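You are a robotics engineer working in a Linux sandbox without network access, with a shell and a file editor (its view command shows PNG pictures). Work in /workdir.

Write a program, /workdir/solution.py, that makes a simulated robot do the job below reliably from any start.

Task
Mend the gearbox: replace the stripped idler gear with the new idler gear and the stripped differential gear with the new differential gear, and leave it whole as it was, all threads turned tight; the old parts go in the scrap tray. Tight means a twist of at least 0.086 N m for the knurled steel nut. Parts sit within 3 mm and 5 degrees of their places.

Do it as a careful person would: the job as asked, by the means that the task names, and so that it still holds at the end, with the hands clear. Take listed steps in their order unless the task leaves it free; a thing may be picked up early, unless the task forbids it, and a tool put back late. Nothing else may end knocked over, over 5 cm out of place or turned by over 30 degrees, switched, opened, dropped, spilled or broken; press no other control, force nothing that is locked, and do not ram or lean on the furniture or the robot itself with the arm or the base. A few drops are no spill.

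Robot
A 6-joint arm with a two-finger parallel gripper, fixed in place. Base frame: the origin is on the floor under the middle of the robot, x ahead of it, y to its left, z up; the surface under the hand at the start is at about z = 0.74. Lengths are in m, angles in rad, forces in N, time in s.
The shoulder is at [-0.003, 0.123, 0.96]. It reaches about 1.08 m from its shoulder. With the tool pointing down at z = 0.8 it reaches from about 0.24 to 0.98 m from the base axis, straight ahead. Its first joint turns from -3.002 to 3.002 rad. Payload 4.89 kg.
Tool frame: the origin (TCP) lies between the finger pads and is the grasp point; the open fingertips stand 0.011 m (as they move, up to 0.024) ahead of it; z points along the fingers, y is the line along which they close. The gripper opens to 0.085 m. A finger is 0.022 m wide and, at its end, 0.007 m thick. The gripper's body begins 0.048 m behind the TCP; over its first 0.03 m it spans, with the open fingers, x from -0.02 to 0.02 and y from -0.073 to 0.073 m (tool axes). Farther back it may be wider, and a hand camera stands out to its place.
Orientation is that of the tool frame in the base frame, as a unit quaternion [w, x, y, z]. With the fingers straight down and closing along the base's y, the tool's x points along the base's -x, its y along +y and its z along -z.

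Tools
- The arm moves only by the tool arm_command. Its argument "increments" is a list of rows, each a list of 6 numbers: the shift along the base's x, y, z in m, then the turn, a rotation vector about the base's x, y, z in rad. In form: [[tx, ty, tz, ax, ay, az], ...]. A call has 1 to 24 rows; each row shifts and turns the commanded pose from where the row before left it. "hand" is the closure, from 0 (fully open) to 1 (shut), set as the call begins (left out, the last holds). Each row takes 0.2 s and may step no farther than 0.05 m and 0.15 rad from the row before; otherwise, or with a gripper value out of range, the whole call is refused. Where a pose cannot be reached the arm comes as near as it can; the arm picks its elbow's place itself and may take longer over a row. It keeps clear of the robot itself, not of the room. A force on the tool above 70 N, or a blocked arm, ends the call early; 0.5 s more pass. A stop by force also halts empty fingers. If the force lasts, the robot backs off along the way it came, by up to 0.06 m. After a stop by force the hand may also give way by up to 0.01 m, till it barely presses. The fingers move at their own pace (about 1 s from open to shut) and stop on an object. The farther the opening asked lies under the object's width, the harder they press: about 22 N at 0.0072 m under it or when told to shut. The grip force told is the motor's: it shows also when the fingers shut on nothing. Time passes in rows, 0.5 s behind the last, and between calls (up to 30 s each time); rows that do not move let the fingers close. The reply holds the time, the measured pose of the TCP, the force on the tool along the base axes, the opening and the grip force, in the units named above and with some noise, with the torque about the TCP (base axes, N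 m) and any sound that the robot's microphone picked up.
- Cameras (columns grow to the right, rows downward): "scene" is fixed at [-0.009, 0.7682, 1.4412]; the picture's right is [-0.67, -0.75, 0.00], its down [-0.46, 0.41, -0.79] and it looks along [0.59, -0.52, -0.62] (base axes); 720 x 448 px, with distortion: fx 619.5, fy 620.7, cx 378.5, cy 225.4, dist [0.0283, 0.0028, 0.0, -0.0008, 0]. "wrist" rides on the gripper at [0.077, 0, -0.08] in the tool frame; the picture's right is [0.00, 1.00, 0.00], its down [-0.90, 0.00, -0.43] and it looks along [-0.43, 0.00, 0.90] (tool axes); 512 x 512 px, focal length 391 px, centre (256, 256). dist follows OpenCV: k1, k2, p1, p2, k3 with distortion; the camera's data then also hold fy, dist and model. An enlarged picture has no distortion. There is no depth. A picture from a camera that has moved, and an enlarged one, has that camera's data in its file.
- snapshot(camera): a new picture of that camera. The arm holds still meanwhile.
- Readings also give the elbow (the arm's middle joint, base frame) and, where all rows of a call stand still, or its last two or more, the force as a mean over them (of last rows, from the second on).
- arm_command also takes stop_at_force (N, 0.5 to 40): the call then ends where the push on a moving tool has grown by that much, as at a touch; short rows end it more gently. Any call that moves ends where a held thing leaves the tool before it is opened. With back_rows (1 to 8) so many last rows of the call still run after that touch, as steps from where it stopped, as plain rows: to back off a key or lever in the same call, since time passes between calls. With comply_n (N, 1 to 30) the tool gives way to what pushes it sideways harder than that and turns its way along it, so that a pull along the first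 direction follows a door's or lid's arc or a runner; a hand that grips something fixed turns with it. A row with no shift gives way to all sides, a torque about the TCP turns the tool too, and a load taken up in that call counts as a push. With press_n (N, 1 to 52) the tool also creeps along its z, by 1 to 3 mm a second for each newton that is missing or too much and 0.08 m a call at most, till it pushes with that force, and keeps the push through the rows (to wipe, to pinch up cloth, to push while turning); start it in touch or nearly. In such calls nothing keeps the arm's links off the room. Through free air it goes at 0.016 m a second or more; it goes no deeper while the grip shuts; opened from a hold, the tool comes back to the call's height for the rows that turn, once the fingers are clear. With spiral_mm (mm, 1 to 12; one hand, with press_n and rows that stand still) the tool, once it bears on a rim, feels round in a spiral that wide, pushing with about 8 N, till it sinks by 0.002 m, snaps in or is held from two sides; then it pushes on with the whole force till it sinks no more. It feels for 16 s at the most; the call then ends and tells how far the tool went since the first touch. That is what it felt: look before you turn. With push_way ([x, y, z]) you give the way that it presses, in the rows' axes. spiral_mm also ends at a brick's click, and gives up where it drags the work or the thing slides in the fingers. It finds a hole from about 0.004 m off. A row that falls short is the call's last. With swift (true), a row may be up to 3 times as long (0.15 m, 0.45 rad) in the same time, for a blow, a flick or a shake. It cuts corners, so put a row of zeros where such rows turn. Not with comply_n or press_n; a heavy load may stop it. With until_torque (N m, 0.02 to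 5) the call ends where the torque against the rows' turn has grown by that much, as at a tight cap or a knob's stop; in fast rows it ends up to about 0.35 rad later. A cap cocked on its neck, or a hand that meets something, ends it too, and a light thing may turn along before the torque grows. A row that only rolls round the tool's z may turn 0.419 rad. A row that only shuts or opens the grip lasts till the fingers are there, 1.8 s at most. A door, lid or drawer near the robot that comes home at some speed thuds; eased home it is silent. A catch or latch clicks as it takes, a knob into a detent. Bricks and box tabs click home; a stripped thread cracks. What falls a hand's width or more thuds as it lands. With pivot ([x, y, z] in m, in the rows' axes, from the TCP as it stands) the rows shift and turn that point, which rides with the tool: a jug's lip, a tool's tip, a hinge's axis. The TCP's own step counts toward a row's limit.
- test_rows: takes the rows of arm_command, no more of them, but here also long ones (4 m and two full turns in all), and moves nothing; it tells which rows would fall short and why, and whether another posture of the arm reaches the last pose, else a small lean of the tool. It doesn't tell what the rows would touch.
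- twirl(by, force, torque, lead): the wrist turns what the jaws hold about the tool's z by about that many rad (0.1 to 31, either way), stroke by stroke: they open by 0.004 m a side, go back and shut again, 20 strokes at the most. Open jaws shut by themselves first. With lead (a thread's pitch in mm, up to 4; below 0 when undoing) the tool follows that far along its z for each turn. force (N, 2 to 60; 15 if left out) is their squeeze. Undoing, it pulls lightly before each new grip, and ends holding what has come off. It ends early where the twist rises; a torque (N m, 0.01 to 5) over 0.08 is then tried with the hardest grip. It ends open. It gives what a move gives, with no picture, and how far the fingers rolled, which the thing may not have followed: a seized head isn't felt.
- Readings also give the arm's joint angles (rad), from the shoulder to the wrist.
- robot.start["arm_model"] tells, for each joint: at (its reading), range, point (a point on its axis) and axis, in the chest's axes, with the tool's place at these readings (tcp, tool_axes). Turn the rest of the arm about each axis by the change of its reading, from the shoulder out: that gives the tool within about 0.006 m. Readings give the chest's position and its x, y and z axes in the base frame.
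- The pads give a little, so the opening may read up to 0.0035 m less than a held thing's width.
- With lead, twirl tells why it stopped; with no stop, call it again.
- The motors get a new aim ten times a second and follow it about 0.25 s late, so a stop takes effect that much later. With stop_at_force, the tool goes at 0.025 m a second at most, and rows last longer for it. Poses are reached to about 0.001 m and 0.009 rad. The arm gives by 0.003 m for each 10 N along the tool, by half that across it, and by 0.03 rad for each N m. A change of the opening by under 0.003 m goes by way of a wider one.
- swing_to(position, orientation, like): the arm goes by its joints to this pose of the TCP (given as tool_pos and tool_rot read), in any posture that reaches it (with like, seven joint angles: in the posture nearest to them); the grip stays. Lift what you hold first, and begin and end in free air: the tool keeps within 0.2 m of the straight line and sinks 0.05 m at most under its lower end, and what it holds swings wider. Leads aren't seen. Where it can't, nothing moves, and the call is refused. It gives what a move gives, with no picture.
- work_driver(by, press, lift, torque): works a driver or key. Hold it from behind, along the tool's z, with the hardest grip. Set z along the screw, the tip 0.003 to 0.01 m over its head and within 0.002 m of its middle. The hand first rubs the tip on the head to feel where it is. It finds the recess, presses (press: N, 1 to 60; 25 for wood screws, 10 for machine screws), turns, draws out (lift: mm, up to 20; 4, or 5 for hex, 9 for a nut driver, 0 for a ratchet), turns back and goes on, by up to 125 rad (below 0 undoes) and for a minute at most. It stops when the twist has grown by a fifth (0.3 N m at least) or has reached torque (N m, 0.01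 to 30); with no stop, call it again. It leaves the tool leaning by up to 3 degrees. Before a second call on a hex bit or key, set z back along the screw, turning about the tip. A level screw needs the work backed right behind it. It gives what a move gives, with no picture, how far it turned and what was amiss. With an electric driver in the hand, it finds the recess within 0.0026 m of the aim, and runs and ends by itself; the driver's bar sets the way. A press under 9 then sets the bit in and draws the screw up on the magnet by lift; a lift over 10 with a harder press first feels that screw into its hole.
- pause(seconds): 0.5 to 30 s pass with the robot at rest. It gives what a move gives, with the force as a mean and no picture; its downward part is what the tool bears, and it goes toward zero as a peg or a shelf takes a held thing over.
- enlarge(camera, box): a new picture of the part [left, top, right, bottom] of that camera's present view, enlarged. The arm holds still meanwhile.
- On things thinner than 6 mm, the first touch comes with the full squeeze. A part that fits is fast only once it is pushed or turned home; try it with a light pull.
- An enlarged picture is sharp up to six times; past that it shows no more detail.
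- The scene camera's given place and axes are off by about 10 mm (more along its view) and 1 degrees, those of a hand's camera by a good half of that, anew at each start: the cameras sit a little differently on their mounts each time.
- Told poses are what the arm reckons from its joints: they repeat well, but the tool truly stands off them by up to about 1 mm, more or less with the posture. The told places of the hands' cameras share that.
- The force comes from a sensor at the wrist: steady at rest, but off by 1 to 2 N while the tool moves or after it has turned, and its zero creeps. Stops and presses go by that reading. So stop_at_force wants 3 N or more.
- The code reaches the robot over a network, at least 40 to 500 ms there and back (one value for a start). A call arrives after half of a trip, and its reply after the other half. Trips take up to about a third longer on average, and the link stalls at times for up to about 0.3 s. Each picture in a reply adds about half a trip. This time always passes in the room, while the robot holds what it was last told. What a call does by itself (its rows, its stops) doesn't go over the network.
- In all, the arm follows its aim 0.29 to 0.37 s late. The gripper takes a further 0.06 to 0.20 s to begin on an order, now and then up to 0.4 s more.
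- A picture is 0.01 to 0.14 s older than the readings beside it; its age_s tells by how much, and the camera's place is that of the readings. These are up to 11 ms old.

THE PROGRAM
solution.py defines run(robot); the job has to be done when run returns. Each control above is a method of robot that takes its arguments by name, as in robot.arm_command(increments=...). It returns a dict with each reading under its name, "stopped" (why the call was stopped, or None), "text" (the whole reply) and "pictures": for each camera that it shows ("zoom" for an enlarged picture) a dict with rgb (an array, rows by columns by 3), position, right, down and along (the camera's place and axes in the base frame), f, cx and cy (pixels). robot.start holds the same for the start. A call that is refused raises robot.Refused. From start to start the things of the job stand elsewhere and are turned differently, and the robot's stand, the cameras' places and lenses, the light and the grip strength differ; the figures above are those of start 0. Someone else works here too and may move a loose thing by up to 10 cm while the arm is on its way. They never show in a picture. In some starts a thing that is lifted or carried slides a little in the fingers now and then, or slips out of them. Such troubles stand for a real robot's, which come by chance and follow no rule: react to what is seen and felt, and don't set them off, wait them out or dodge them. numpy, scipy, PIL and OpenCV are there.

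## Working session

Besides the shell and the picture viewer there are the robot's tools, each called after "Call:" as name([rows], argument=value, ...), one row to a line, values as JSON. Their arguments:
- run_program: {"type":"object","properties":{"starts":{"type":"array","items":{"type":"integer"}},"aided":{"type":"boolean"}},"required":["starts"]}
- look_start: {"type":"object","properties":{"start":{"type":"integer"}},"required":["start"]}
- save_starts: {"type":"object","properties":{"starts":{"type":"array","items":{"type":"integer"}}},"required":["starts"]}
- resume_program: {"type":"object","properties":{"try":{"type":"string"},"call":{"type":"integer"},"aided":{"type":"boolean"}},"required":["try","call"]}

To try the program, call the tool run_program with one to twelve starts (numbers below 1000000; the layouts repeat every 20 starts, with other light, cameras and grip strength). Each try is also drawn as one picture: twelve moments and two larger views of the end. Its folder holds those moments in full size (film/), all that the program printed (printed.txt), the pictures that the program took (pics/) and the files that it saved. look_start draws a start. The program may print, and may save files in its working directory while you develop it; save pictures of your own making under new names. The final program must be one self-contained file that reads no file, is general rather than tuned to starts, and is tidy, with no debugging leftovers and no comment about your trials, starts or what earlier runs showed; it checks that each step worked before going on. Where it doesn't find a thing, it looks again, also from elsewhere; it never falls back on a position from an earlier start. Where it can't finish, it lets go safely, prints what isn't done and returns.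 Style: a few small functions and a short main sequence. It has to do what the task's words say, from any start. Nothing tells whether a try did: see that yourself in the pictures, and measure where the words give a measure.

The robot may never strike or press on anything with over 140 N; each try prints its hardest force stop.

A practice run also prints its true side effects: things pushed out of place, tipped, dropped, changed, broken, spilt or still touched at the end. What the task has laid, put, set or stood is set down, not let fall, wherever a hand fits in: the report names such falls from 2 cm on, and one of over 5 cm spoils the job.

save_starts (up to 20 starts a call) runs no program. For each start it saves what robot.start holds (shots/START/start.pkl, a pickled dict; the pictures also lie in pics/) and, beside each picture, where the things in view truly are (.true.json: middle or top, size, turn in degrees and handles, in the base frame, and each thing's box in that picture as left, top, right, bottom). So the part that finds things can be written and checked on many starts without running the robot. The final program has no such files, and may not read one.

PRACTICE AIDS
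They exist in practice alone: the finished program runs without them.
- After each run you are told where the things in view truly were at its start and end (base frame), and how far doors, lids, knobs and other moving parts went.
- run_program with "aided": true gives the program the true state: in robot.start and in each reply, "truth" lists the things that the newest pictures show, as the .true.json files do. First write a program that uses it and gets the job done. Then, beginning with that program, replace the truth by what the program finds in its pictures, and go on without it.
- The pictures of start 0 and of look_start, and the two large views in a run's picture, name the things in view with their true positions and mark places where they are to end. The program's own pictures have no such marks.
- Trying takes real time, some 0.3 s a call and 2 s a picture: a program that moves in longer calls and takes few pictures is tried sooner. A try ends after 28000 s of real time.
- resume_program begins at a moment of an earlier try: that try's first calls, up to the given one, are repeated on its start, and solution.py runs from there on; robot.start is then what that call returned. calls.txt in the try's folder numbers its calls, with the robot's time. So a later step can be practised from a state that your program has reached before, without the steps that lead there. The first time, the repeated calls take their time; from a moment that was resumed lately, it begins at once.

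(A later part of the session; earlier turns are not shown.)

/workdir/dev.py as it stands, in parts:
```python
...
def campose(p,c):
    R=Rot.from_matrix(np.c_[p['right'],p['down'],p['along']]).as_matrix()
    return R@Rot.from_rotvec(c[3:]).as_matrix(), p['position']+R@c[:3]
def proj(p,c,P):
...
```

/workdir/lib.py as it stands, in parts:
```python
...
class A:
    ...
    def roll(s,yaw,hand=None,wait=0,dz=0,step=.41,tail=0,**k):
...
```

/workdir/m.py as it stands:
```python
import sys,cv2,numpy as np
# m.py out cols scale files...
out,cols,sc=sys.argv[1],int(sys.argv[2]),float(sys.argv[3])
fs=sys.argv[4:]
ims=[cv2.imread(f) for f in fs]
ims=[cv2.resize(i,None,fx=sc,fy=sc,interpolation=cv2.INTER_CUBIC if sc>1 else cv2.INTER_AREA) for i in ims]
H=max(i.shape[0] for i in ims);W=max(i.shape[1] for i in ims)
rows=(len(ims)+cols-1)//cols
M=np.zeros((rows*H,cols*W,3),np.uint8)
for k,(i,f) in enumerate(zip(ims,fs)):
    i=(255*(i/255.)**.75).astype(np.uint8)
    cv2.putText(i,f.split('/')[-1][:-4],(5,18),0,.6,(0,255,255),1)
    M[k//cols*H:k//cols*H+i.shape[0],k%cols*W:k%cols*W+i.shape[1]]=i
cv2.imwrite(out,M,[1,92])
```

View /workdir/v/a.jpg

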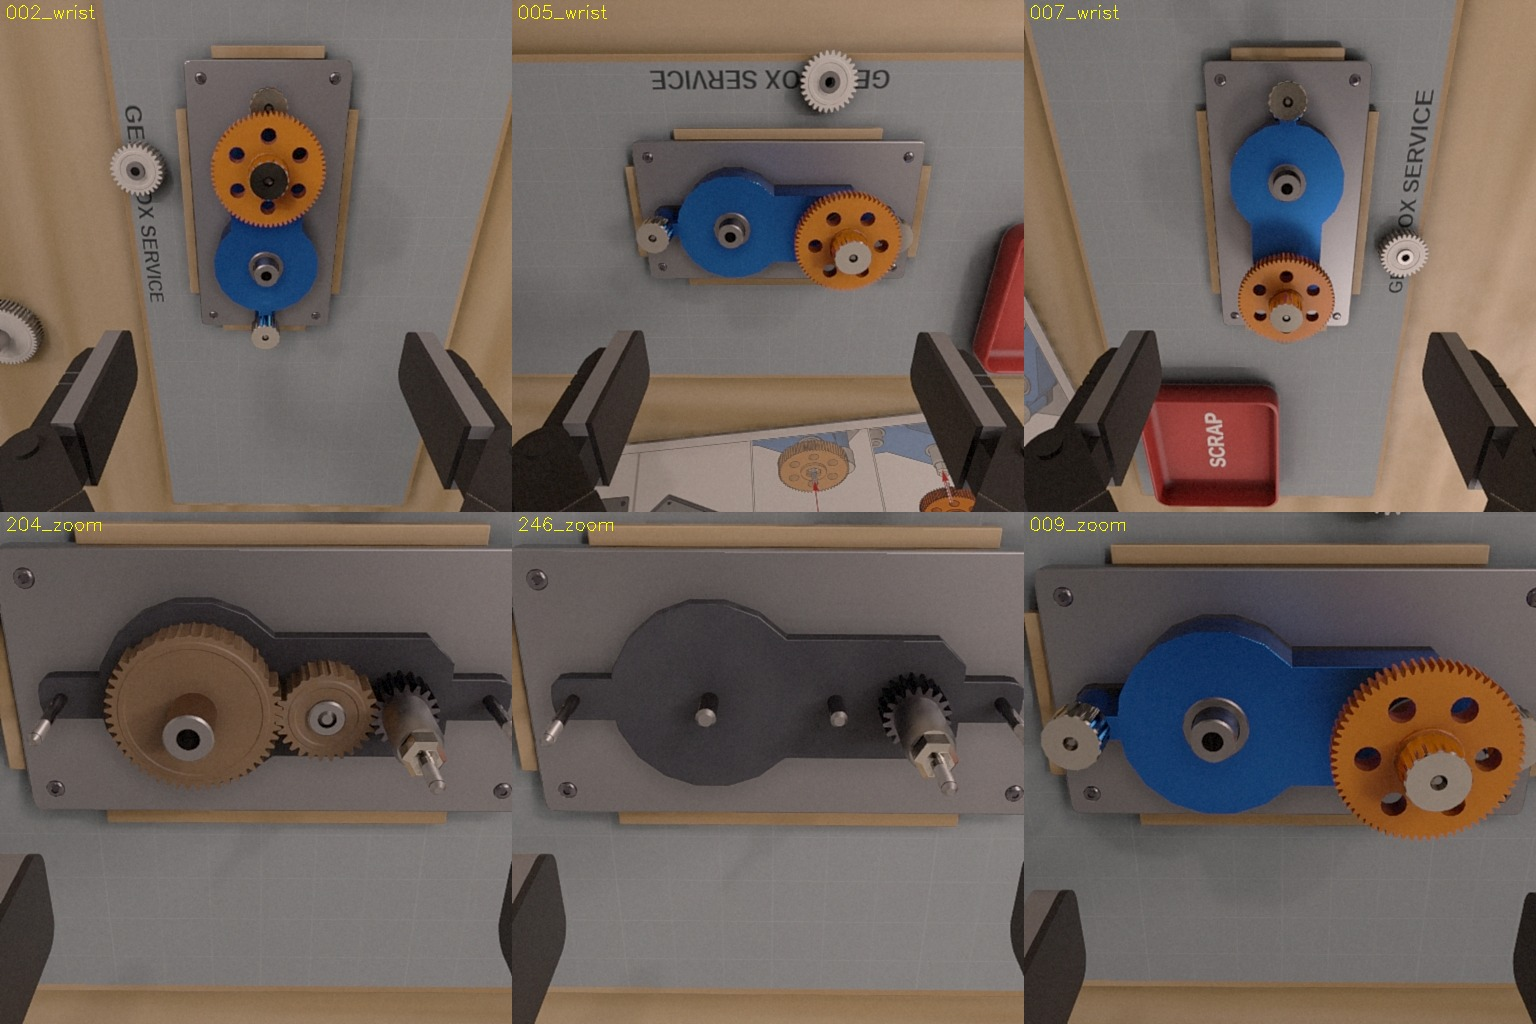

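```bash
cd /workdir && fs=""; for s in 2 3 8 10 13 18 5 7; do L=(runs/010_start$s/pics/*.png); fs="$fs ${L[2]} ${L[3]} ${L[7]}"; done; python3 m.py v/a.jpg 6 .6 $fs 2>&1 | tail -2;  fs=""; for s in 2 3 8 10 13 18 5 7; do L=(runs/010_start$s/pics/*.png); fs="$fs ${L[11]} ${L[14]} ${L[15]}"; done; python3 m.py v/b.jpg 6 .6 $fs 2>&1 | tail -2
```

```text
(no output)
```

View /workdir/v/a.jpg

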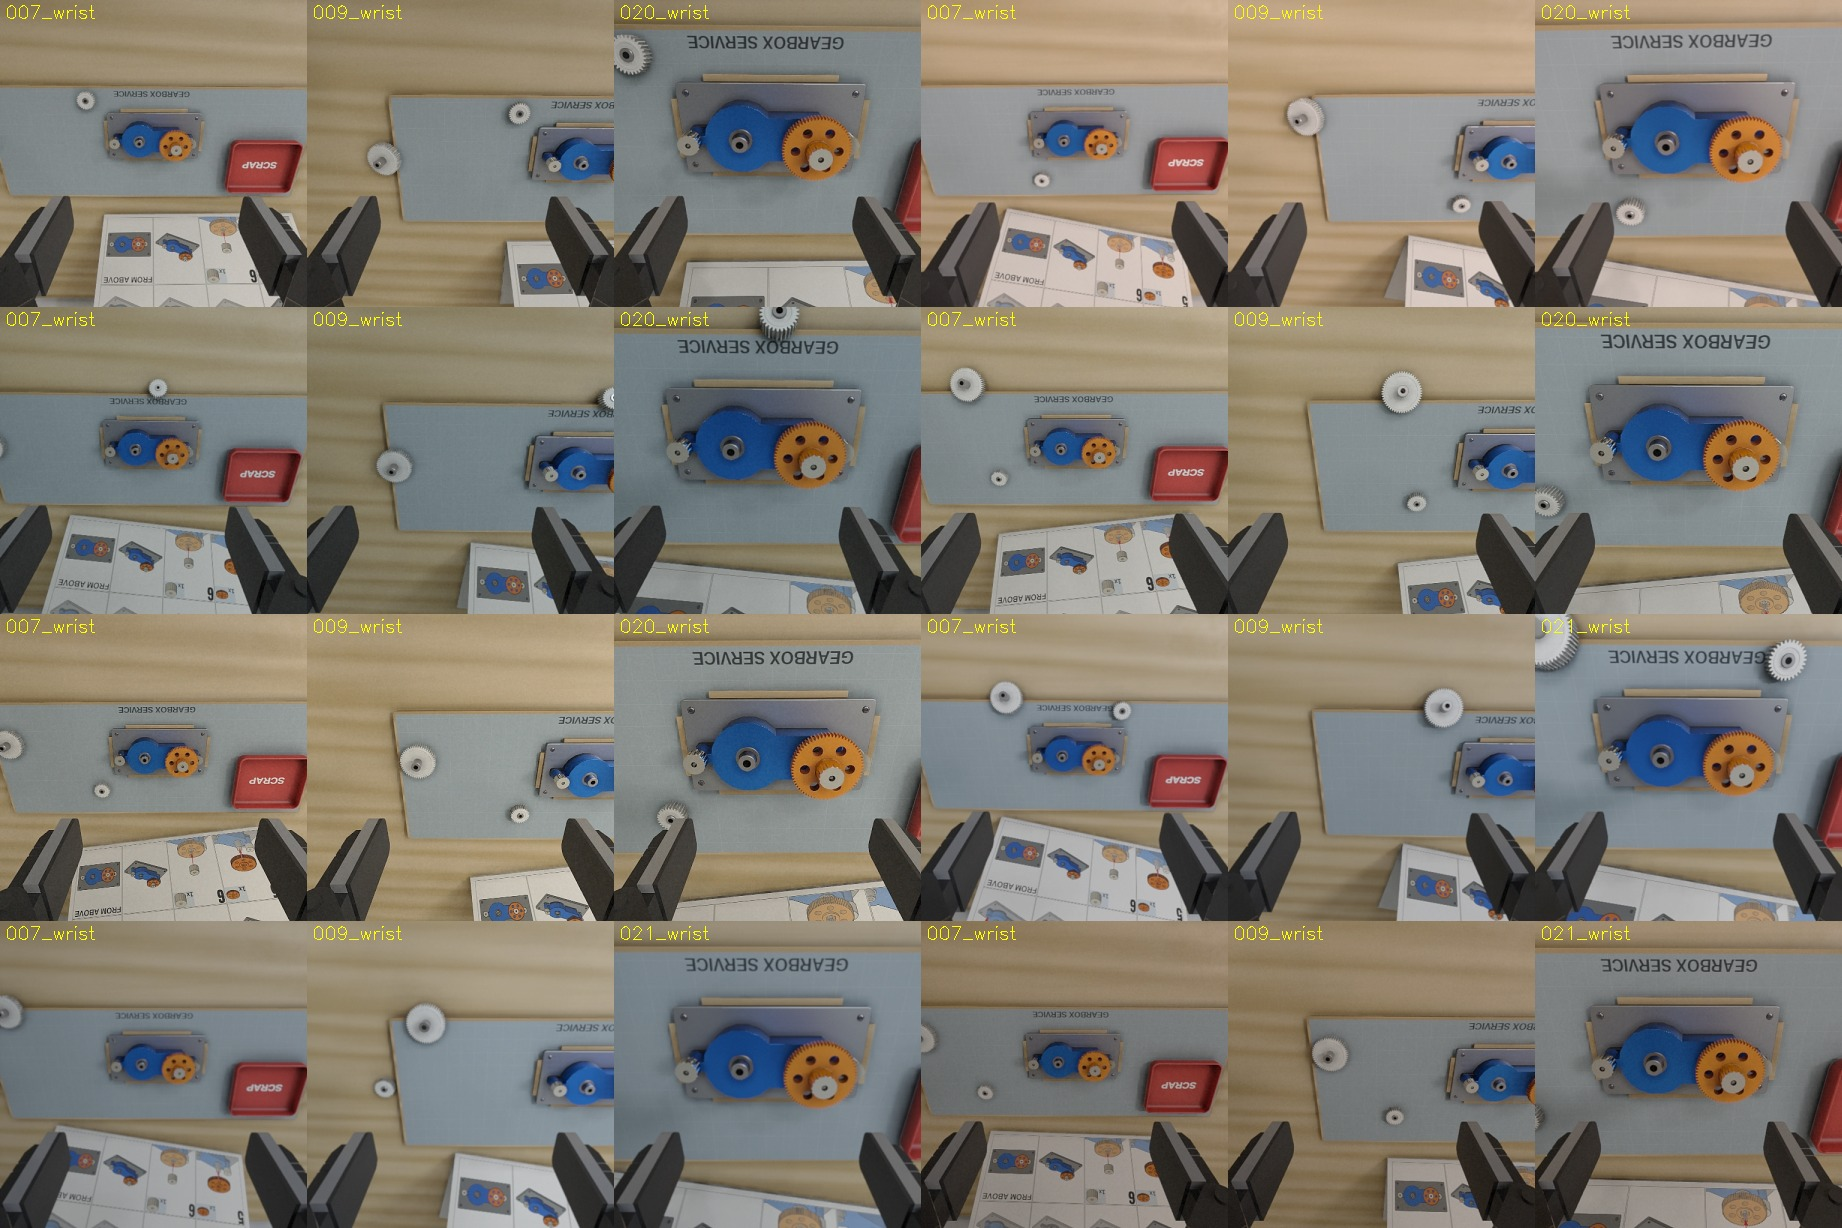

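View /workdir/v/b.jpg

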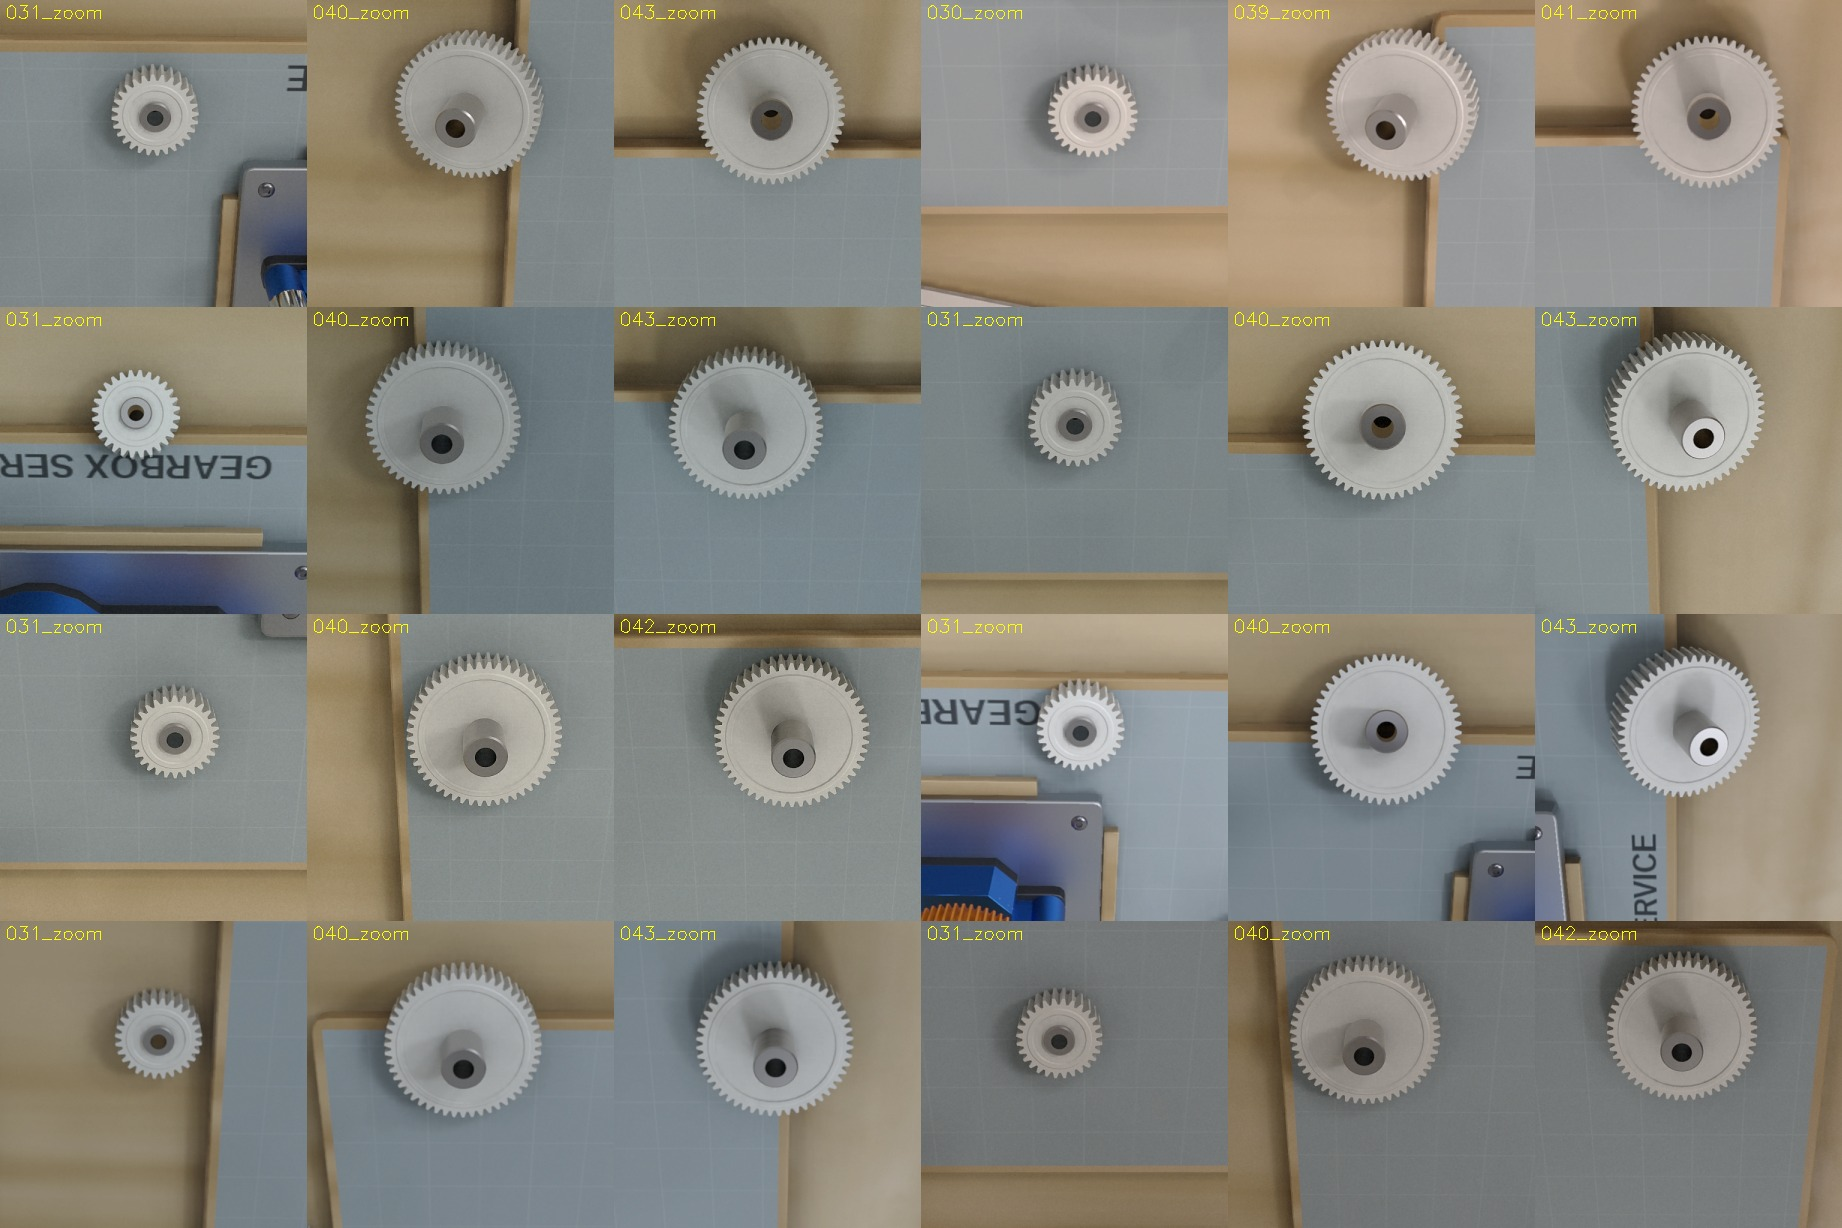

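```bash
cd /workdir && python3 - <<'EOF'
import pickle,numpy as np
for i in range(0,20,2):
    s=pickle.load(open(f'shots/{i}/start.pkl','rb'))
    for c in('scene','wrist'):
        p=s['pictures'][c]; print(i,c,{k:v for k,v in p.items() if k not in('rgb','position','right','down','along')},p['rgb'].shape, end=' ')
    print()
print(s.keys()); print(s['arm_model'])
EOF
cat > vis.py <<'EOF'
import cv2
import numpy as np
from scipy.spatial.transform import Rotation as Rot

MM = 0.001
BRIGHT, BLUE, ORANGE, ANY = (1 / 3, 1 / 3, 1 / 3), (-.5, 0, .5), (.5, 0, -.5), (0, 0, 0)
DARK = (-1 / 3, -1 / 3, -1 / 3)


def pose_of(shift=(0, 0, 0), turn=(0, 0, 0)):
    """4x4 pose(s) from shift(s) and rotation vector(s)."""
    shift, turn = np.broadcast_arrays(np.asarray(shift, float), np.asarray(turn, float))
    pose = np.zeros(shift.shape[:-1] + (4, 4))
    pose[..., :3, :3], pose[..., :3, 3], pose[..., 3, 3] = Rot.from_rotvec(turn.copy()).as_matrix(), shift, 1
    return pose


def carry(pose, points):
    return np.asarray(points) @ np.swapaxes(pose[..., :3, :3], -1, -2) + (
        pose[..., None, :3, 3] if pose.ndim > 2 else pose[:3, 3])


def edge(corners, z, inside, step=1.5, closed=True):
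    """Samples along an anticlockwise outline (mm): point, outward normal, colour of the inside."""
    corners = np.array(corners, float)
    rows = []
    for a, b in zip(corners, np.roll(corners, -1, 0) if closed else corners[1:]):
        length = np.linalg.norm(b - a)
        count = max(1, round(length / step))
        normal = (b[1] - a[1]) / length, (a[0] - b[0]) / length, 0
        rows += [[*(a + (b - a) * (i + .5) / count) * MM, z * MM, *normal, *inside] for i in range(count)]
    return np.array(rows)


def ring(radius, z, inside, x=0, y=0, count=None):
    angle = np.linspace(0, 2 * np.pi, count or int(np.clip(radius * 5, 16, 60)), endpoint=False)
    return np.array([[(x + radius * c) * MM, (y + radius * s) * MM, z * MM, c, s, 0, *inside]
                     for c, s in zip(np.cos(angle), np.sin(angle))])


class View:
    """A picture and the place of its camera, corrected by how the camera sits on its mount."""

    def __init__(self, picture, mount=np.zeros(6)):
        self.rgb = picture["rgb"].astype(np.float32)
        self.focal, self.centre = picture["f"], np.array([picture["cx"], picture["cy"]]) - .5
        axes = Rot.from_matrix(np.c_[picture["right"], picture["down"], picture["along"]])
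        self.told = pose_of(picture["position"], axes.as_rotvec())
        self.mount = mount
        self.blurred = {}

    def camera(self, mount=None):
        mount = self.mount if mount is None else mount
        return self.told @ pose_of(mount[:3], mount[3:])

    def project(self, points, mount=None):
        q = carry(np.linalg.inv(self.camera(mount)), points)
        return q[..., :2] / np.maximum(q[..., 2:], 1e-3) * self.focal + self.centre

    def scale(self, point):
        """Pixels per metre at that point."""
        return self.focal / np.linalg.norm(point - self.camera()[:3, 3])

    def sample(self, pixels, blur=.7):
        blur = round(max(blur, .7), 1)
        if blur not in self.blurred:
            self.blurred[blur] = cv2.GaussianBlur(self.rgb, (0, 0), blur)
        flat = pixels.reshape(-1, pixels.shape[-2], 2).astype(np.float32)
        values = cv2.remap(self.blurred[blur], flat, None, cv2.INTER_LINEAR, borderMode=cv2.BORDER_REPLICATE)
        return values.reshape(pixels.shape[:-1] + (3,))

    def shows(self, points):
        pixels = self.project(points)
        return np.all((pixels > 4) & (pixels < np.array(self.rgb.shape[1::-1]) - 5), -1)

    def outline(self, shape, pose):
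        """Pixels of a shape's samples and the outward unit normals there."""
        pixels = self.project(carry(pose, shape[:, :3]))
        along = self.project(carry(pose, shape[:, :3] + 1e-4 * np.cross((0, 0, 1), shape[:, 3:6]))) - pixels
        along /= np.linalg.norm(along, axis=-1, keepdims=True) + 1e-9
        return pixels, along[..., ::-1] * (-1, 1)

    def contrast(self, shape, pixels, normals, width):
        """How well an edge of the expected kind runs through these pixels."""
        step, side = normals * width, normals[..., ::-1] * (-width, width)
        inner, outer, left, right = (self.sample(pixels + d, width * .7) for d in (-step, step, side, -side))
        level = (inner + outer).mean(-1, keepdims=True) + 20
        across, lengthwise = (inner - outer) / level, (left - right) / level
        colour = shape[:, 6:]
        signed = colour.any(-1)
        size = lambda d: np.where(signed, (d * colour).sum(-1), np.sqrt((d * d).mean(-1)))
        return size(across), np.abs(size(lengthwise))


def match(views, shape, poses, width):
    """Share of the shape's edges, up to 1, that the views show at these poses; width is the tolerance."""
    total = 0
    for view in views:
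        pixels, normals = view.outline(shape, poses)
        middle = poses.reshape(-1, 4, 4)[:, :3, 3].mean(0)
        across, lengthwise = view.contrast(shape, pixels, normals, max(1, width * view.scale(middle)))
        seen = view.shows(carry(poses, shape[:, :3]))
        value = (across - lengthwise) / (np.abs(across) + lengthwise + .03)
        total = total + (value * seen).sum(-1) / np.maximum(seen.sum(-1), .5 * len(shape))
    return total / len(views)


def nearest_edges(view, shape, pose, reach):
    """For each sample the pixel of the nearest fitting edge, its normal and a weight."""
    pixels, normals = view.outline(shape, pose)
    reach = max(1.5, reach * view.scale(pose[:3, 3]))
    offsets = np.linspace(-reach, reach, 21) * 1.5
    line = pixels + offsets[:, None, None] * normals
    across, lengthwise = view.contrast(shape, line, normals, max(1, reach / 4))
    peak = np.zeros(across.shape, bool)
    peak[1:-1] = (across[1:-1] >= across[:-2]) & (across[1:-1] > across[2:])
    value = peak * np.maximum(across - lengthwise, 0)
    value = value / (value + .05) * np.exp(-.5 * (offsets[:, None] / reach) ** 2)
    best, each = value.argmax(0).clip(1, len(offsets) - 2), np.arange(len(shape))
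    before, top, after = (across[best + k, each] for k in (-1, 0, 1))
    fraction = np.clip(.5 * (before - after) / np.minimum(before - 2 * top + after, -1e-6), -.5, .5)
    found = pixels + (offsets[best] + fraction * (offsets[1] - offsets[0]))[:, None] * normals
    return found, normals, value[best, each] * view.shows(carry(pose, shape[:, :3])), reach


def refine(views, shape, pose, spread, reaches=(1.5, 1, .6, .4, .4), mount_spread=np.zeros(6)):
    """Least squares on the edges: the pose within its spread (own axes), and the camera's mount if it is free."""
    spread = np.r_[spread, mount_spread]
    free, change, mount = np.flatnonzero(spread), np.zeros(12), views[0].mount.copy()
    for reach in reaches:
        now = pose @ pose_of(change[:3], change[3:6])
        edges = [nearest_edges(view, shape, now, reach * MM) for view in views]

        def misfit(c):
            points = carry(pose @ pose_of(c[:3], c[3:6]), shape[:, :3])
            return np.concatenate([((v.project(points, mount + c[6:]) - e[0]) * e[1]).sum(-1)
                                   for v, e in zip(views, edges)])

        strength = np.concatenate([e[2] for e in edges])
        tolerance = np.concatenate([np.full(len(shape), e[3] / 2.5) for e in edges])
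        base = misfit(change)
        slope = np.array([(misfit(change + 1e-5 * np.eye(12)[i]) - base) / 1e-5 for i in free]).T
        for _ in range(4):
            error = misfit(change)
            weight = strength / (1 + (error / tolerance) ** 2) ** 2 / (1 + tolerance ** 2)
            normal = slope.T @ (slope * weight[:, None]) + np.diag(spread[free] ** -2.)
            change[free] -= np.linalg.solve(normal, slope.T @ (weight * error) + change[free] / spread[free] ** 2)
        for view in views:
            view.mount = mount + change[6:]
    pose = pose @ pose_of(change[:3], change[3:6])
    return pose, float(match(views, shape, pose, .3 * MM))
EOF
cat > dv.py <<'EOF'
import json,glob,pickle,sys
from vis import *
np.set_printoptions(precision=4,suppress=True,linewidth=200)
def load(path):
    d=json.load(open(path[:-4]+'.json')); d={k:(np.array(v) if isinstance(v,list) else v) for k,v in d.items()}
    d['rgb']=cv2.imread(path)[...,::-1].copy(); return d
def pics(run): return sorted(glob.glob(f'runs/{run}/pics/*.png'))
def truth(s):
    T={}
    for c in('scene','wrist'):
        for t in json.load(open(f'shots/{s%20}/pics/000_{c}.true.json'))['things']: T[t['name']]=t
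    return T
def box0(s):
    c=truth(s)['gearbox cover']; return pose_of([*c['centre'][:2],.749],[0,0,np.radians(c['yaw']+90)])
def draw(view,items,k=2,gamma=.75):
    im=cv2.resize((255*(view.rgb/255)**gamma).astype(np.uint8)[...,::-1],None,fx=k,fy=k,interpolation=cv2.INTER_CUBIC)
    for shape,pose,col in items:
        px,n=view.outline(shape,pose); ok=view.shows(carry(pose,shape[:,:3]))
        for p,m,o in zip(px,n,ok):
            if not o: continue
            p=(p+.5)*k-.5; t=m[::-1]*(-1,1)*1.2
            cv2.line(im,tuple(((p-t)*16).astype(int).tolist()),tuple(((p+t)*16).astype(int).tolist()),col,1,cv2.LINE_AA,4)
    return im
def tile(ims,cols,out):
    H=max(i.shape[0] for i in ims);W=max(i.shape[1] for i in ims); rows=(len(ims)+cols-1)//cols
    M=np.zeros((rows*H,cols*W,3),np.uint8)
    for k,i in enumerate(ims): M[k//cols*H:k//cols*H+i.shape[0],k%cols*W:k%cols*W+i.shape[1]]=i
    cv2.imwrite(out,M,[1,90])
def ortho(view,pose,z,half,res,centre=(0,0),grid=10,gamma=.6):
    gx,gy=np.meshgrid(np.arange(-half[0],half[0]+1e-9,res)+centre[0],np.arange(-half[1],half[1]+1e-9,res)+centre[1],indexing='ij')
    uv=view.project(carry(pose,np.stack([gx,gy,0*gx+z],-1)*MM)).astype(np.float32)
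    im=(255*(np.clip(cv2.remap(view.rgb,uv,None,cv2.INTER_CUBIC),0,255)/255)**gamma).astype(np.uint8)[...,::-1].copy()
    if grid:
        for x in np.arange(-300,300,grid):
            for y in np.arange(-300,300,grid):
                i,j=round((x-centre[0]+half[0])/res),round((y-centre[1]+half[1])/res)
                if 0<=i<im.shape[0] and 0<=j<im.shape[1]: cv2.drawMarker(im,(j,i),(0,255,0) if x and y else (0,0,255),0,5)
    return im
EOF
cat > t1.py <<'EOF'
from dv import *
def model(hr=16,r=4):
    s=[ring(r,56,(-.5,0,.5),hr*np.sin(a),38+hr*np.cos(a)) for a in np.arange(6)*np.pi/3]
    s+=[ring(8.8,68,ANY,0,38),ring(8.8,44,ANY,0,-66),ring(3.2,42,DARK,0,-24),ring(2.3,68,DARK,0,38),ring(2.3,44,DARK,0,-66)]
    c=ring(30.3,32,BLUE,0,-24); s+=[c[c[:,1]<-.005]]
    return np.vstack(s)
S=model()
ims=[]
for s in (2,3,8,10,13,18,5,7):
    L=pics(f'010_start{s}'); V=[View(load(L[i])) for i in(3,4,6,7,8)]
    P=box0(s)
    P,q=refine(V,S,P,[.003,.003,0,0,0,.02],(8,6,5,4,3,2,1.5,1,.6,.6),[.005]*3+[.01]*3)
    print(s,q,V[0].mount,(np.linalg.inv(box0(s))@P)[:3,3],Rot.from_matrix((np.linalg.inv(box0(s))@P)[:3,:3]).as_rotvec())
    if s in(2,8): ims+=[draw(v,[(S,P,(0,255,0))])[0:720,150:870] for v in V[2:]]
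tile(ims,3,'v/a.jpg')
EOF
time python3 t1.py
```

```text
0 scene {'f': 619.5, 'cx': 378.5, 'cy': 225.4, 'fy': 620.7, 'dist': array([ 0.0283,  0.0028,  0.    , -0.0008,  0.    ]), 'model': 'radial', 'age_s': 0.031} (448, 720, 3) 0 wrist {'f': 391.3, 'cx': 256.0, 'cy': 256.0, 'age_s': 0.048} (512, 512, 3) 
2 scene {'f': 619.5, 'cx': 378.5, 'cy': 225.4, 'fy': 620.7, 'dist': array([ 0.0283,  0.0028,  0.    , -0.0008,  0.    ]), 'model': 'radial', 'age_s': 0.114} (448, 720, 3) 2 wrist {'f': 391.3, 'cx': 256.0, 'cy': 256.0, 'age_s': 0.094} (512, 512, 3) 
4 scene {'f': 619.5, 'cx': 378.5, 'cy': 225.4, 'fy': 620.7, 'dist': array([ 0.0283,  0.0028,  0.    , -0.0008,  0.    ]), 'model': 'radial', 'age_s': 0.125} (448, 720, 3) 4 wrist {'f': 391.3, 'cx': 256.0, 'cy': 256.0, 'age_s': 0.136} (512, 512, 3) 
6 scene {'f': 549.6, 'cx': 378.5, 'cy': 225.4, 'fy': 550.7, 'dist': array([ 0.0283,  0.0028,  0.    , -0.0008,  0.    ]), 'model': 'radial', 'age_s': 0.046} (448, 720, 3) 6 wrist {'f': 391.3, 'cx': 256.0, 'cy': 256.0, 'age_s': 0.035} (512, 512, 3) 
8 scene {'f': 619.5, 'cx': 378.5, 'cy': 225.4, 'fy': 620.7, 'dist': array([ 0.0283,  0.0028,  0.    , -0.0008,  0.    ]), 'model': 'radial', 'age_s': 0.043} (448, 720, 3) 8 wrist {'f': 391.3, 'cx': 256.0, 'cy': 256.0, 'age_s': 0.039} (512, 512, 3) 
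10 scene {'f': 619.5, 'cx': 378.5, 'cy': 225.4, 'fy': 620.7, 'dist': array([ 0.0283,  0.0028,  0.    , -0.0008,  0.    ]), 'model': 'radial', 'age_s': 0.031} (448, 720, 3) 10 wrist {'f': 391.3, 'cx': 256.0, 'cy': 256.0, 'age_s': 0.044} (512, 512, 3) 
12 scene {'f': 619.5, 'cx': 378.5, 'cy': 225.4, 'fy': 620.7, 'dist': array([ 0.0283,  0.0028,  0.    , -0.0008,  0.    ]), 'model': 'radial', 'age_s': 0.046} (448, 720, 3) 12 wrist {'f': 391.3, 'cx': 256.0, 'cy': 256.0, 'age_s': 0.021} (512, 512, 3) 
14 scene {'f': 619.5, 'cx': 378.5, 'cy': 225.4, 'fy': 620.7, 'dist': array([ 0.0283,  0.0028,  0.    , -0.0008,  0.    ]), 'model': 'radial', 'age_s': 0.048} (448, 720, 3) 14 wrist {'f': 391.3, 'cx': 256.0, 'cy': 256.0, 'age_s': 0.042} (512, 512, 3) 
16 scene {'f': 599.6, 'cx': 378.5, 'cy': 225.4, 'fy': 600.8, 'dist': array([ 0.0283,  0.0028,  0.    , -0.0008,  0.    ]), 'model': 'radial', 'age_s': 0.088} (448, 720, 3) 16 wrist {'f': 391.3, 'cx': 256.0, 'cy': 256.0, 'age_s': 0.044} (512, 512, 3) 
18 scene {'f': 603.5, 'cx': 378.5, 'cy': 225.4, 'fy': 604.7, 'dist': array([ 0.0283,  0.0028,  0.    , -0.0008,  0.    ]), 'model': 'radial', 'age_s': 0.098} (448, 720, 3) 18 wrist {'f': 391.3, 'cx': 256.0, 'cy': 256.0, 'age_s': 0.026} (512, 512, 3) 
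dict_keys(['stopped', 'text', 'clock', 'tool_pos', 'tool_rot', 'contact_force', 'ft_torque', 'finger_gap', 'grip_force', 'joint angles', 'elbow', 'chest position', 'chest axes', 'pictures', 'arm_model'])
{'at': [-1.42209, 0.2063, 0.0, 1.64166, 1.84813, 1.57097, -1.42227], 'range': [[-2.96706, 2.96706], [-1.65806, 1.95477], [0.0, 0.0], [0.03491, 2.86234], [-1.15192, 4.76475], [-2.96706, 2.96706], [-3.05433, 3.05433]], 'point': [[0.06, 0.0, 0.0], [0.1965, 0.0204, 0.0], [0.1965, 0.0204, 0.0], [0.0798, -0.0851, 0.416], [0.1357, -0.458, 0.3087], [0.2613, -0.4392, 0.3087], [0.2761, -0.5381, 0.2087]], 'axis': [[0.0, 0.0, 1.0], [0.989, 0.1481, 0.0], [0.0, 0.0, 0.0], [0.989, 0.1481, 0.0], [-0.989, -0.1481, 0.0], [-0.1481, 0.989, -0.0001], [-0.0002, -0.0001, -1.0]], 'slides': [False, False, False, False, False, False, False], 'tcp': [0.276, -0.5381, 0.0667], 'tool_axes': [[-1.0, -0.0001, 0.0002], [-0.0001, 1.0, -0.0001], [-0.0002, -0.0001, -1.0]]}
2 0.48693085197117564 [-0.0023  0.0018 -0.0035  0.0042  0.0072 -0.0046] [-0.0008 -0.0009  0.    ] [0.     0.     0.0008]
3 0.48034919063045134 [-0.0046 -0.0006  0.0018 -0.0032 -0.0056  0.0089] [ 0.     -0.0002  0.    ] [ 0.      0.     -0.0002]
8 0.4767504784106376 [ 0.0059  0.0027  0.0021  0.0107  0.0067 -0.0078] [0.0002 0.001  0.    ] [0.     0.     0.0024]
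10 0.46057794758811577 [-0.0002  0.0014  0.0115  0.0096 -0.0007 -0.0024] [-0.0004 -0.0005  0.    ] [ 0.      0.     -0.0007]
13 -0.14383444634729226 [-0.0008 -0.0003 -0.0028 -0.0017  0.0031 -0.0014] [0.0001 0.0026 0.    ] [ 0.      0.     -0.0066]
18 0.4741092192102072 [-0.0005  0.0003 -0.0029 -0.0002 -0.0032 -0.0094] [ 0.0003 -0.0003  0.    ] [0.     0.     0.0043]
5 0.46268186277524875 [-0.0019 -0.0039  0.0043 -0.0016  0.0003 -0.0023] [0.0002 0.0004 0.    ] [0.     0.     0.0031]
7 0.4883939548024928 [ 0.0032 -0.0009 -0.0045 -0.0037  0.0008 -0.0028] [ 0.0005 -0.0005  0.    ] [0.     0.     0.0011]
real	0m4.260s
user	0m3.792s
sys	0m0.341s
```

View /workdir/v/a.jpg

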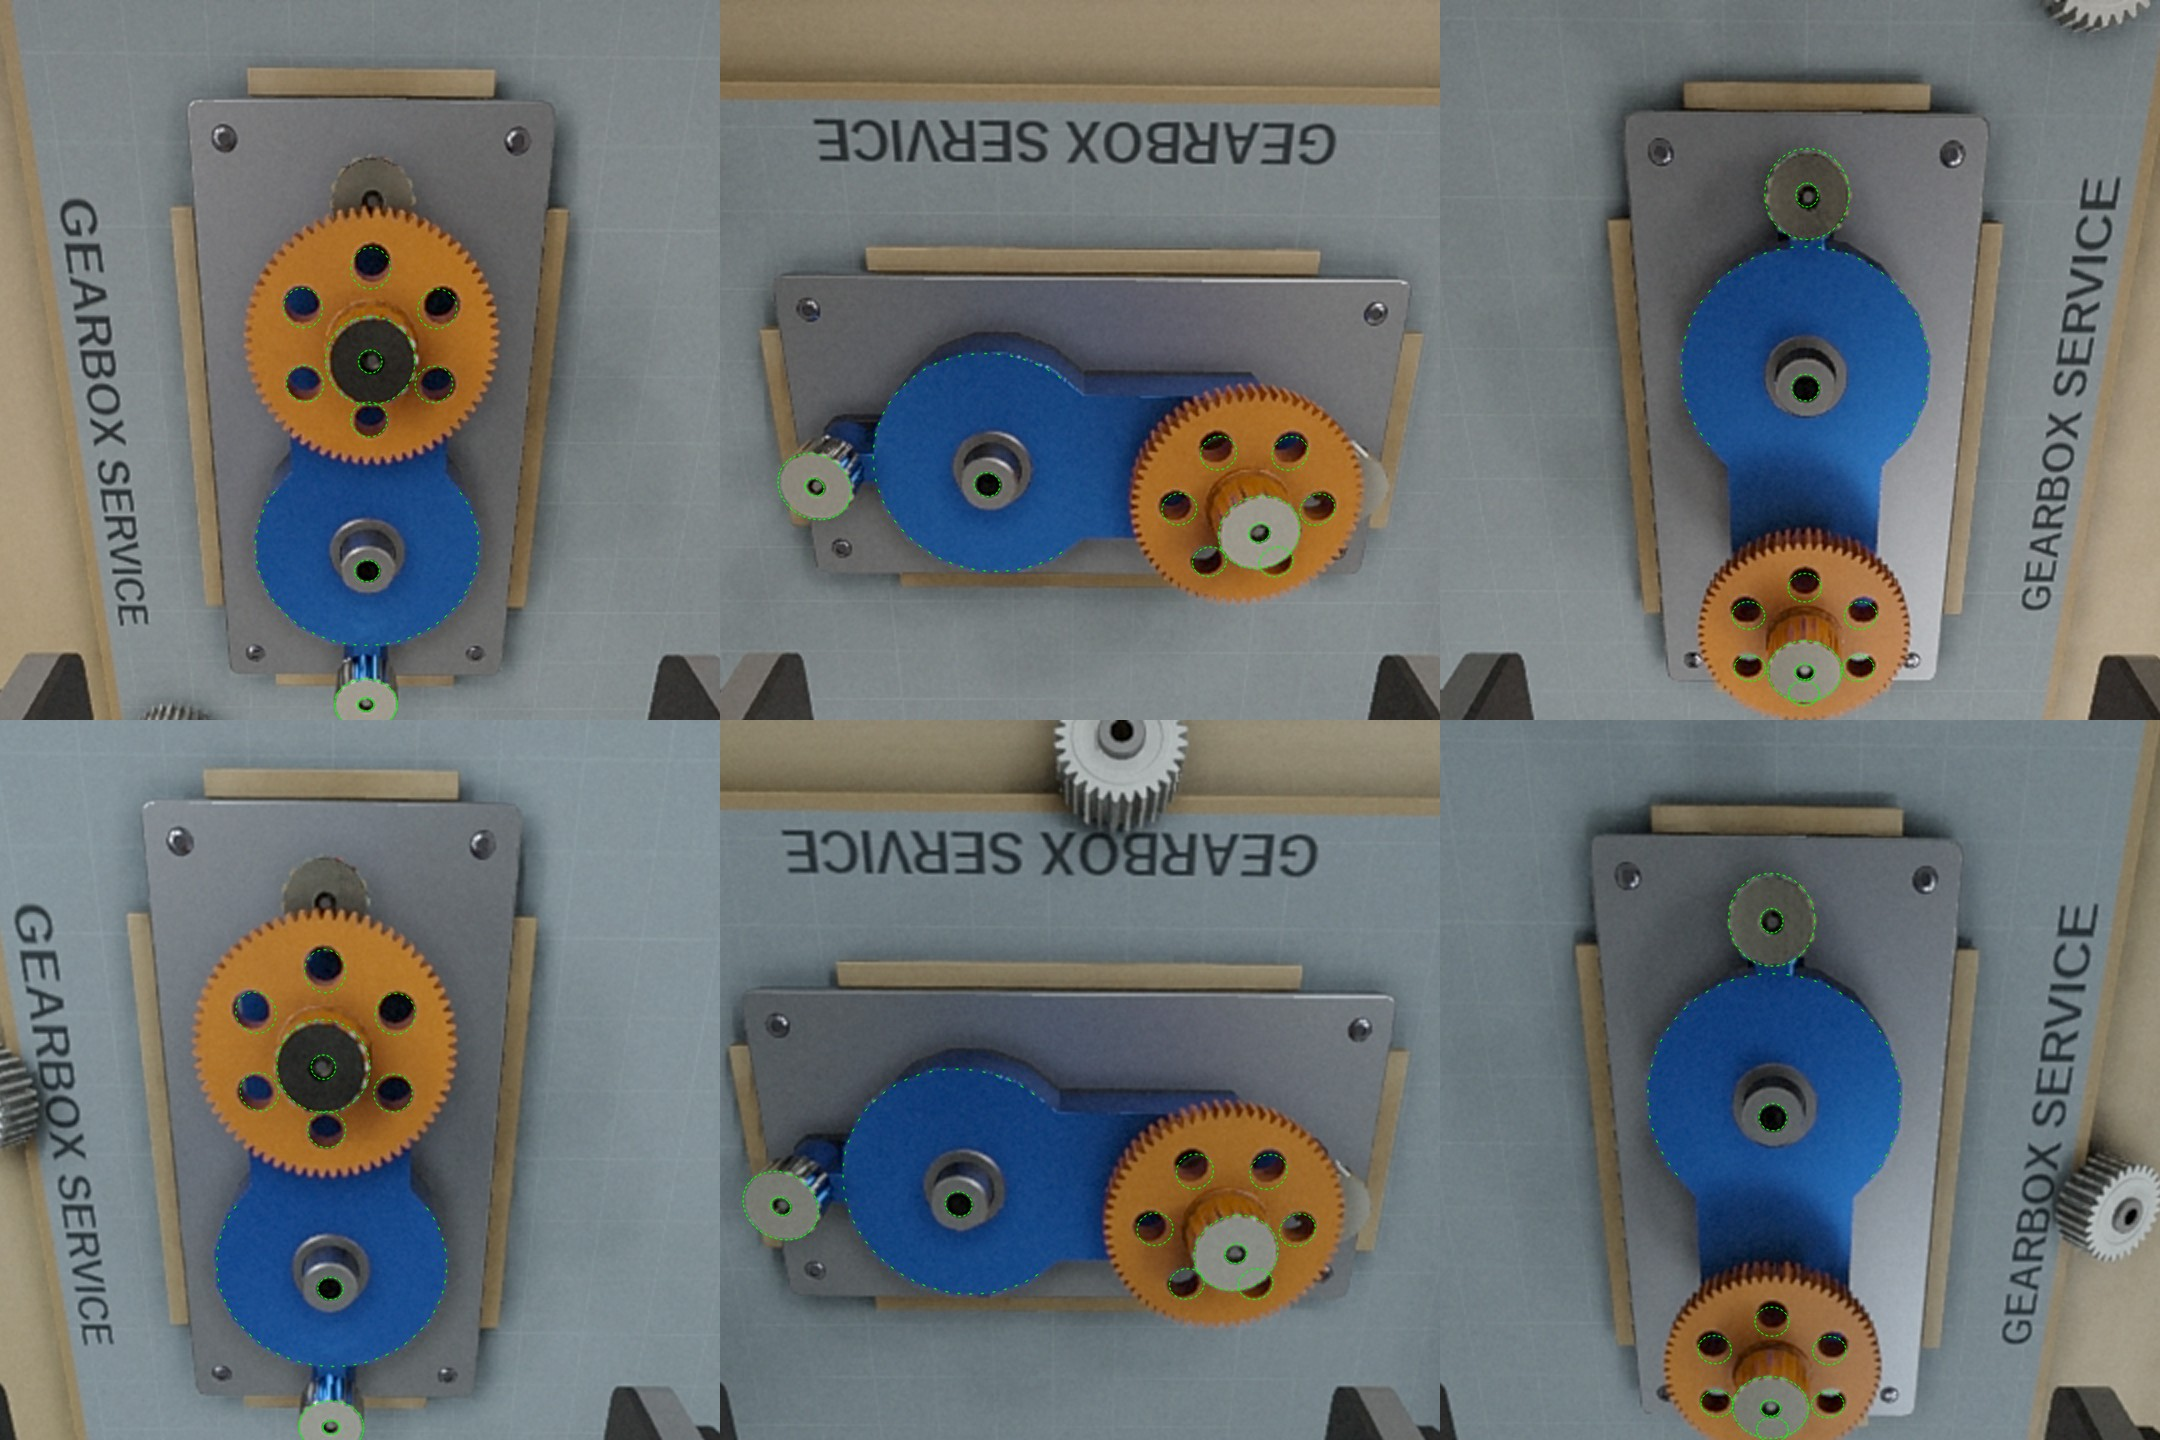

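```bash
cd /workdir && cat > t2.py <<'EOF'
from dv import *
exec(open('t1.py').read().split('S=model()')[0])
S=model()
fs=['runs/006_start0/pics/'+f for f in('002_wrist.png','005_wrist.png','007_wrist.png')]+['runs/002_start0/pics/'+f for f in('007_wrist.png','009_zoom.png','011_wrist.png','015_wrist.png','016_zoom.png')]
V=[View(load(f)) for f in fs]
P,q=refine(V,S,box0(0),[.003,.003,0,0,0,.02],(8,6,5,4,3,2,1.5,1,.6,.6,.4),[.005]*3+[.01]*3)
print(q,V[0].mount,P[:3,3],[match([v],S,P,.0003).round(2) for v in V]); np.save('c0.npy',V[0].mount); np.save('P0.npy',P)
m=V[0].mount
a=ortho(V[7],P,9,(55,98),.125); b=ortho(V[7],P,32,(45,98),.125)
cv2.imwrite('v/a.jpg',np.vstack([a,b]))
EOF
python3 t2.py
```

```text
0.4069124046088962 [-0.0024 -0.0018 -0.008  -0.0076 -0.0113 -0.0024] [0.5444 0.3179 0.749 ] [np.float64(0.52), np.float64(0.52), np.float64(0.37), np.float64(0.47), np.float64(0.38), np.float64(-0.02), np.float64(0.53), np.float64(0.47)]
```

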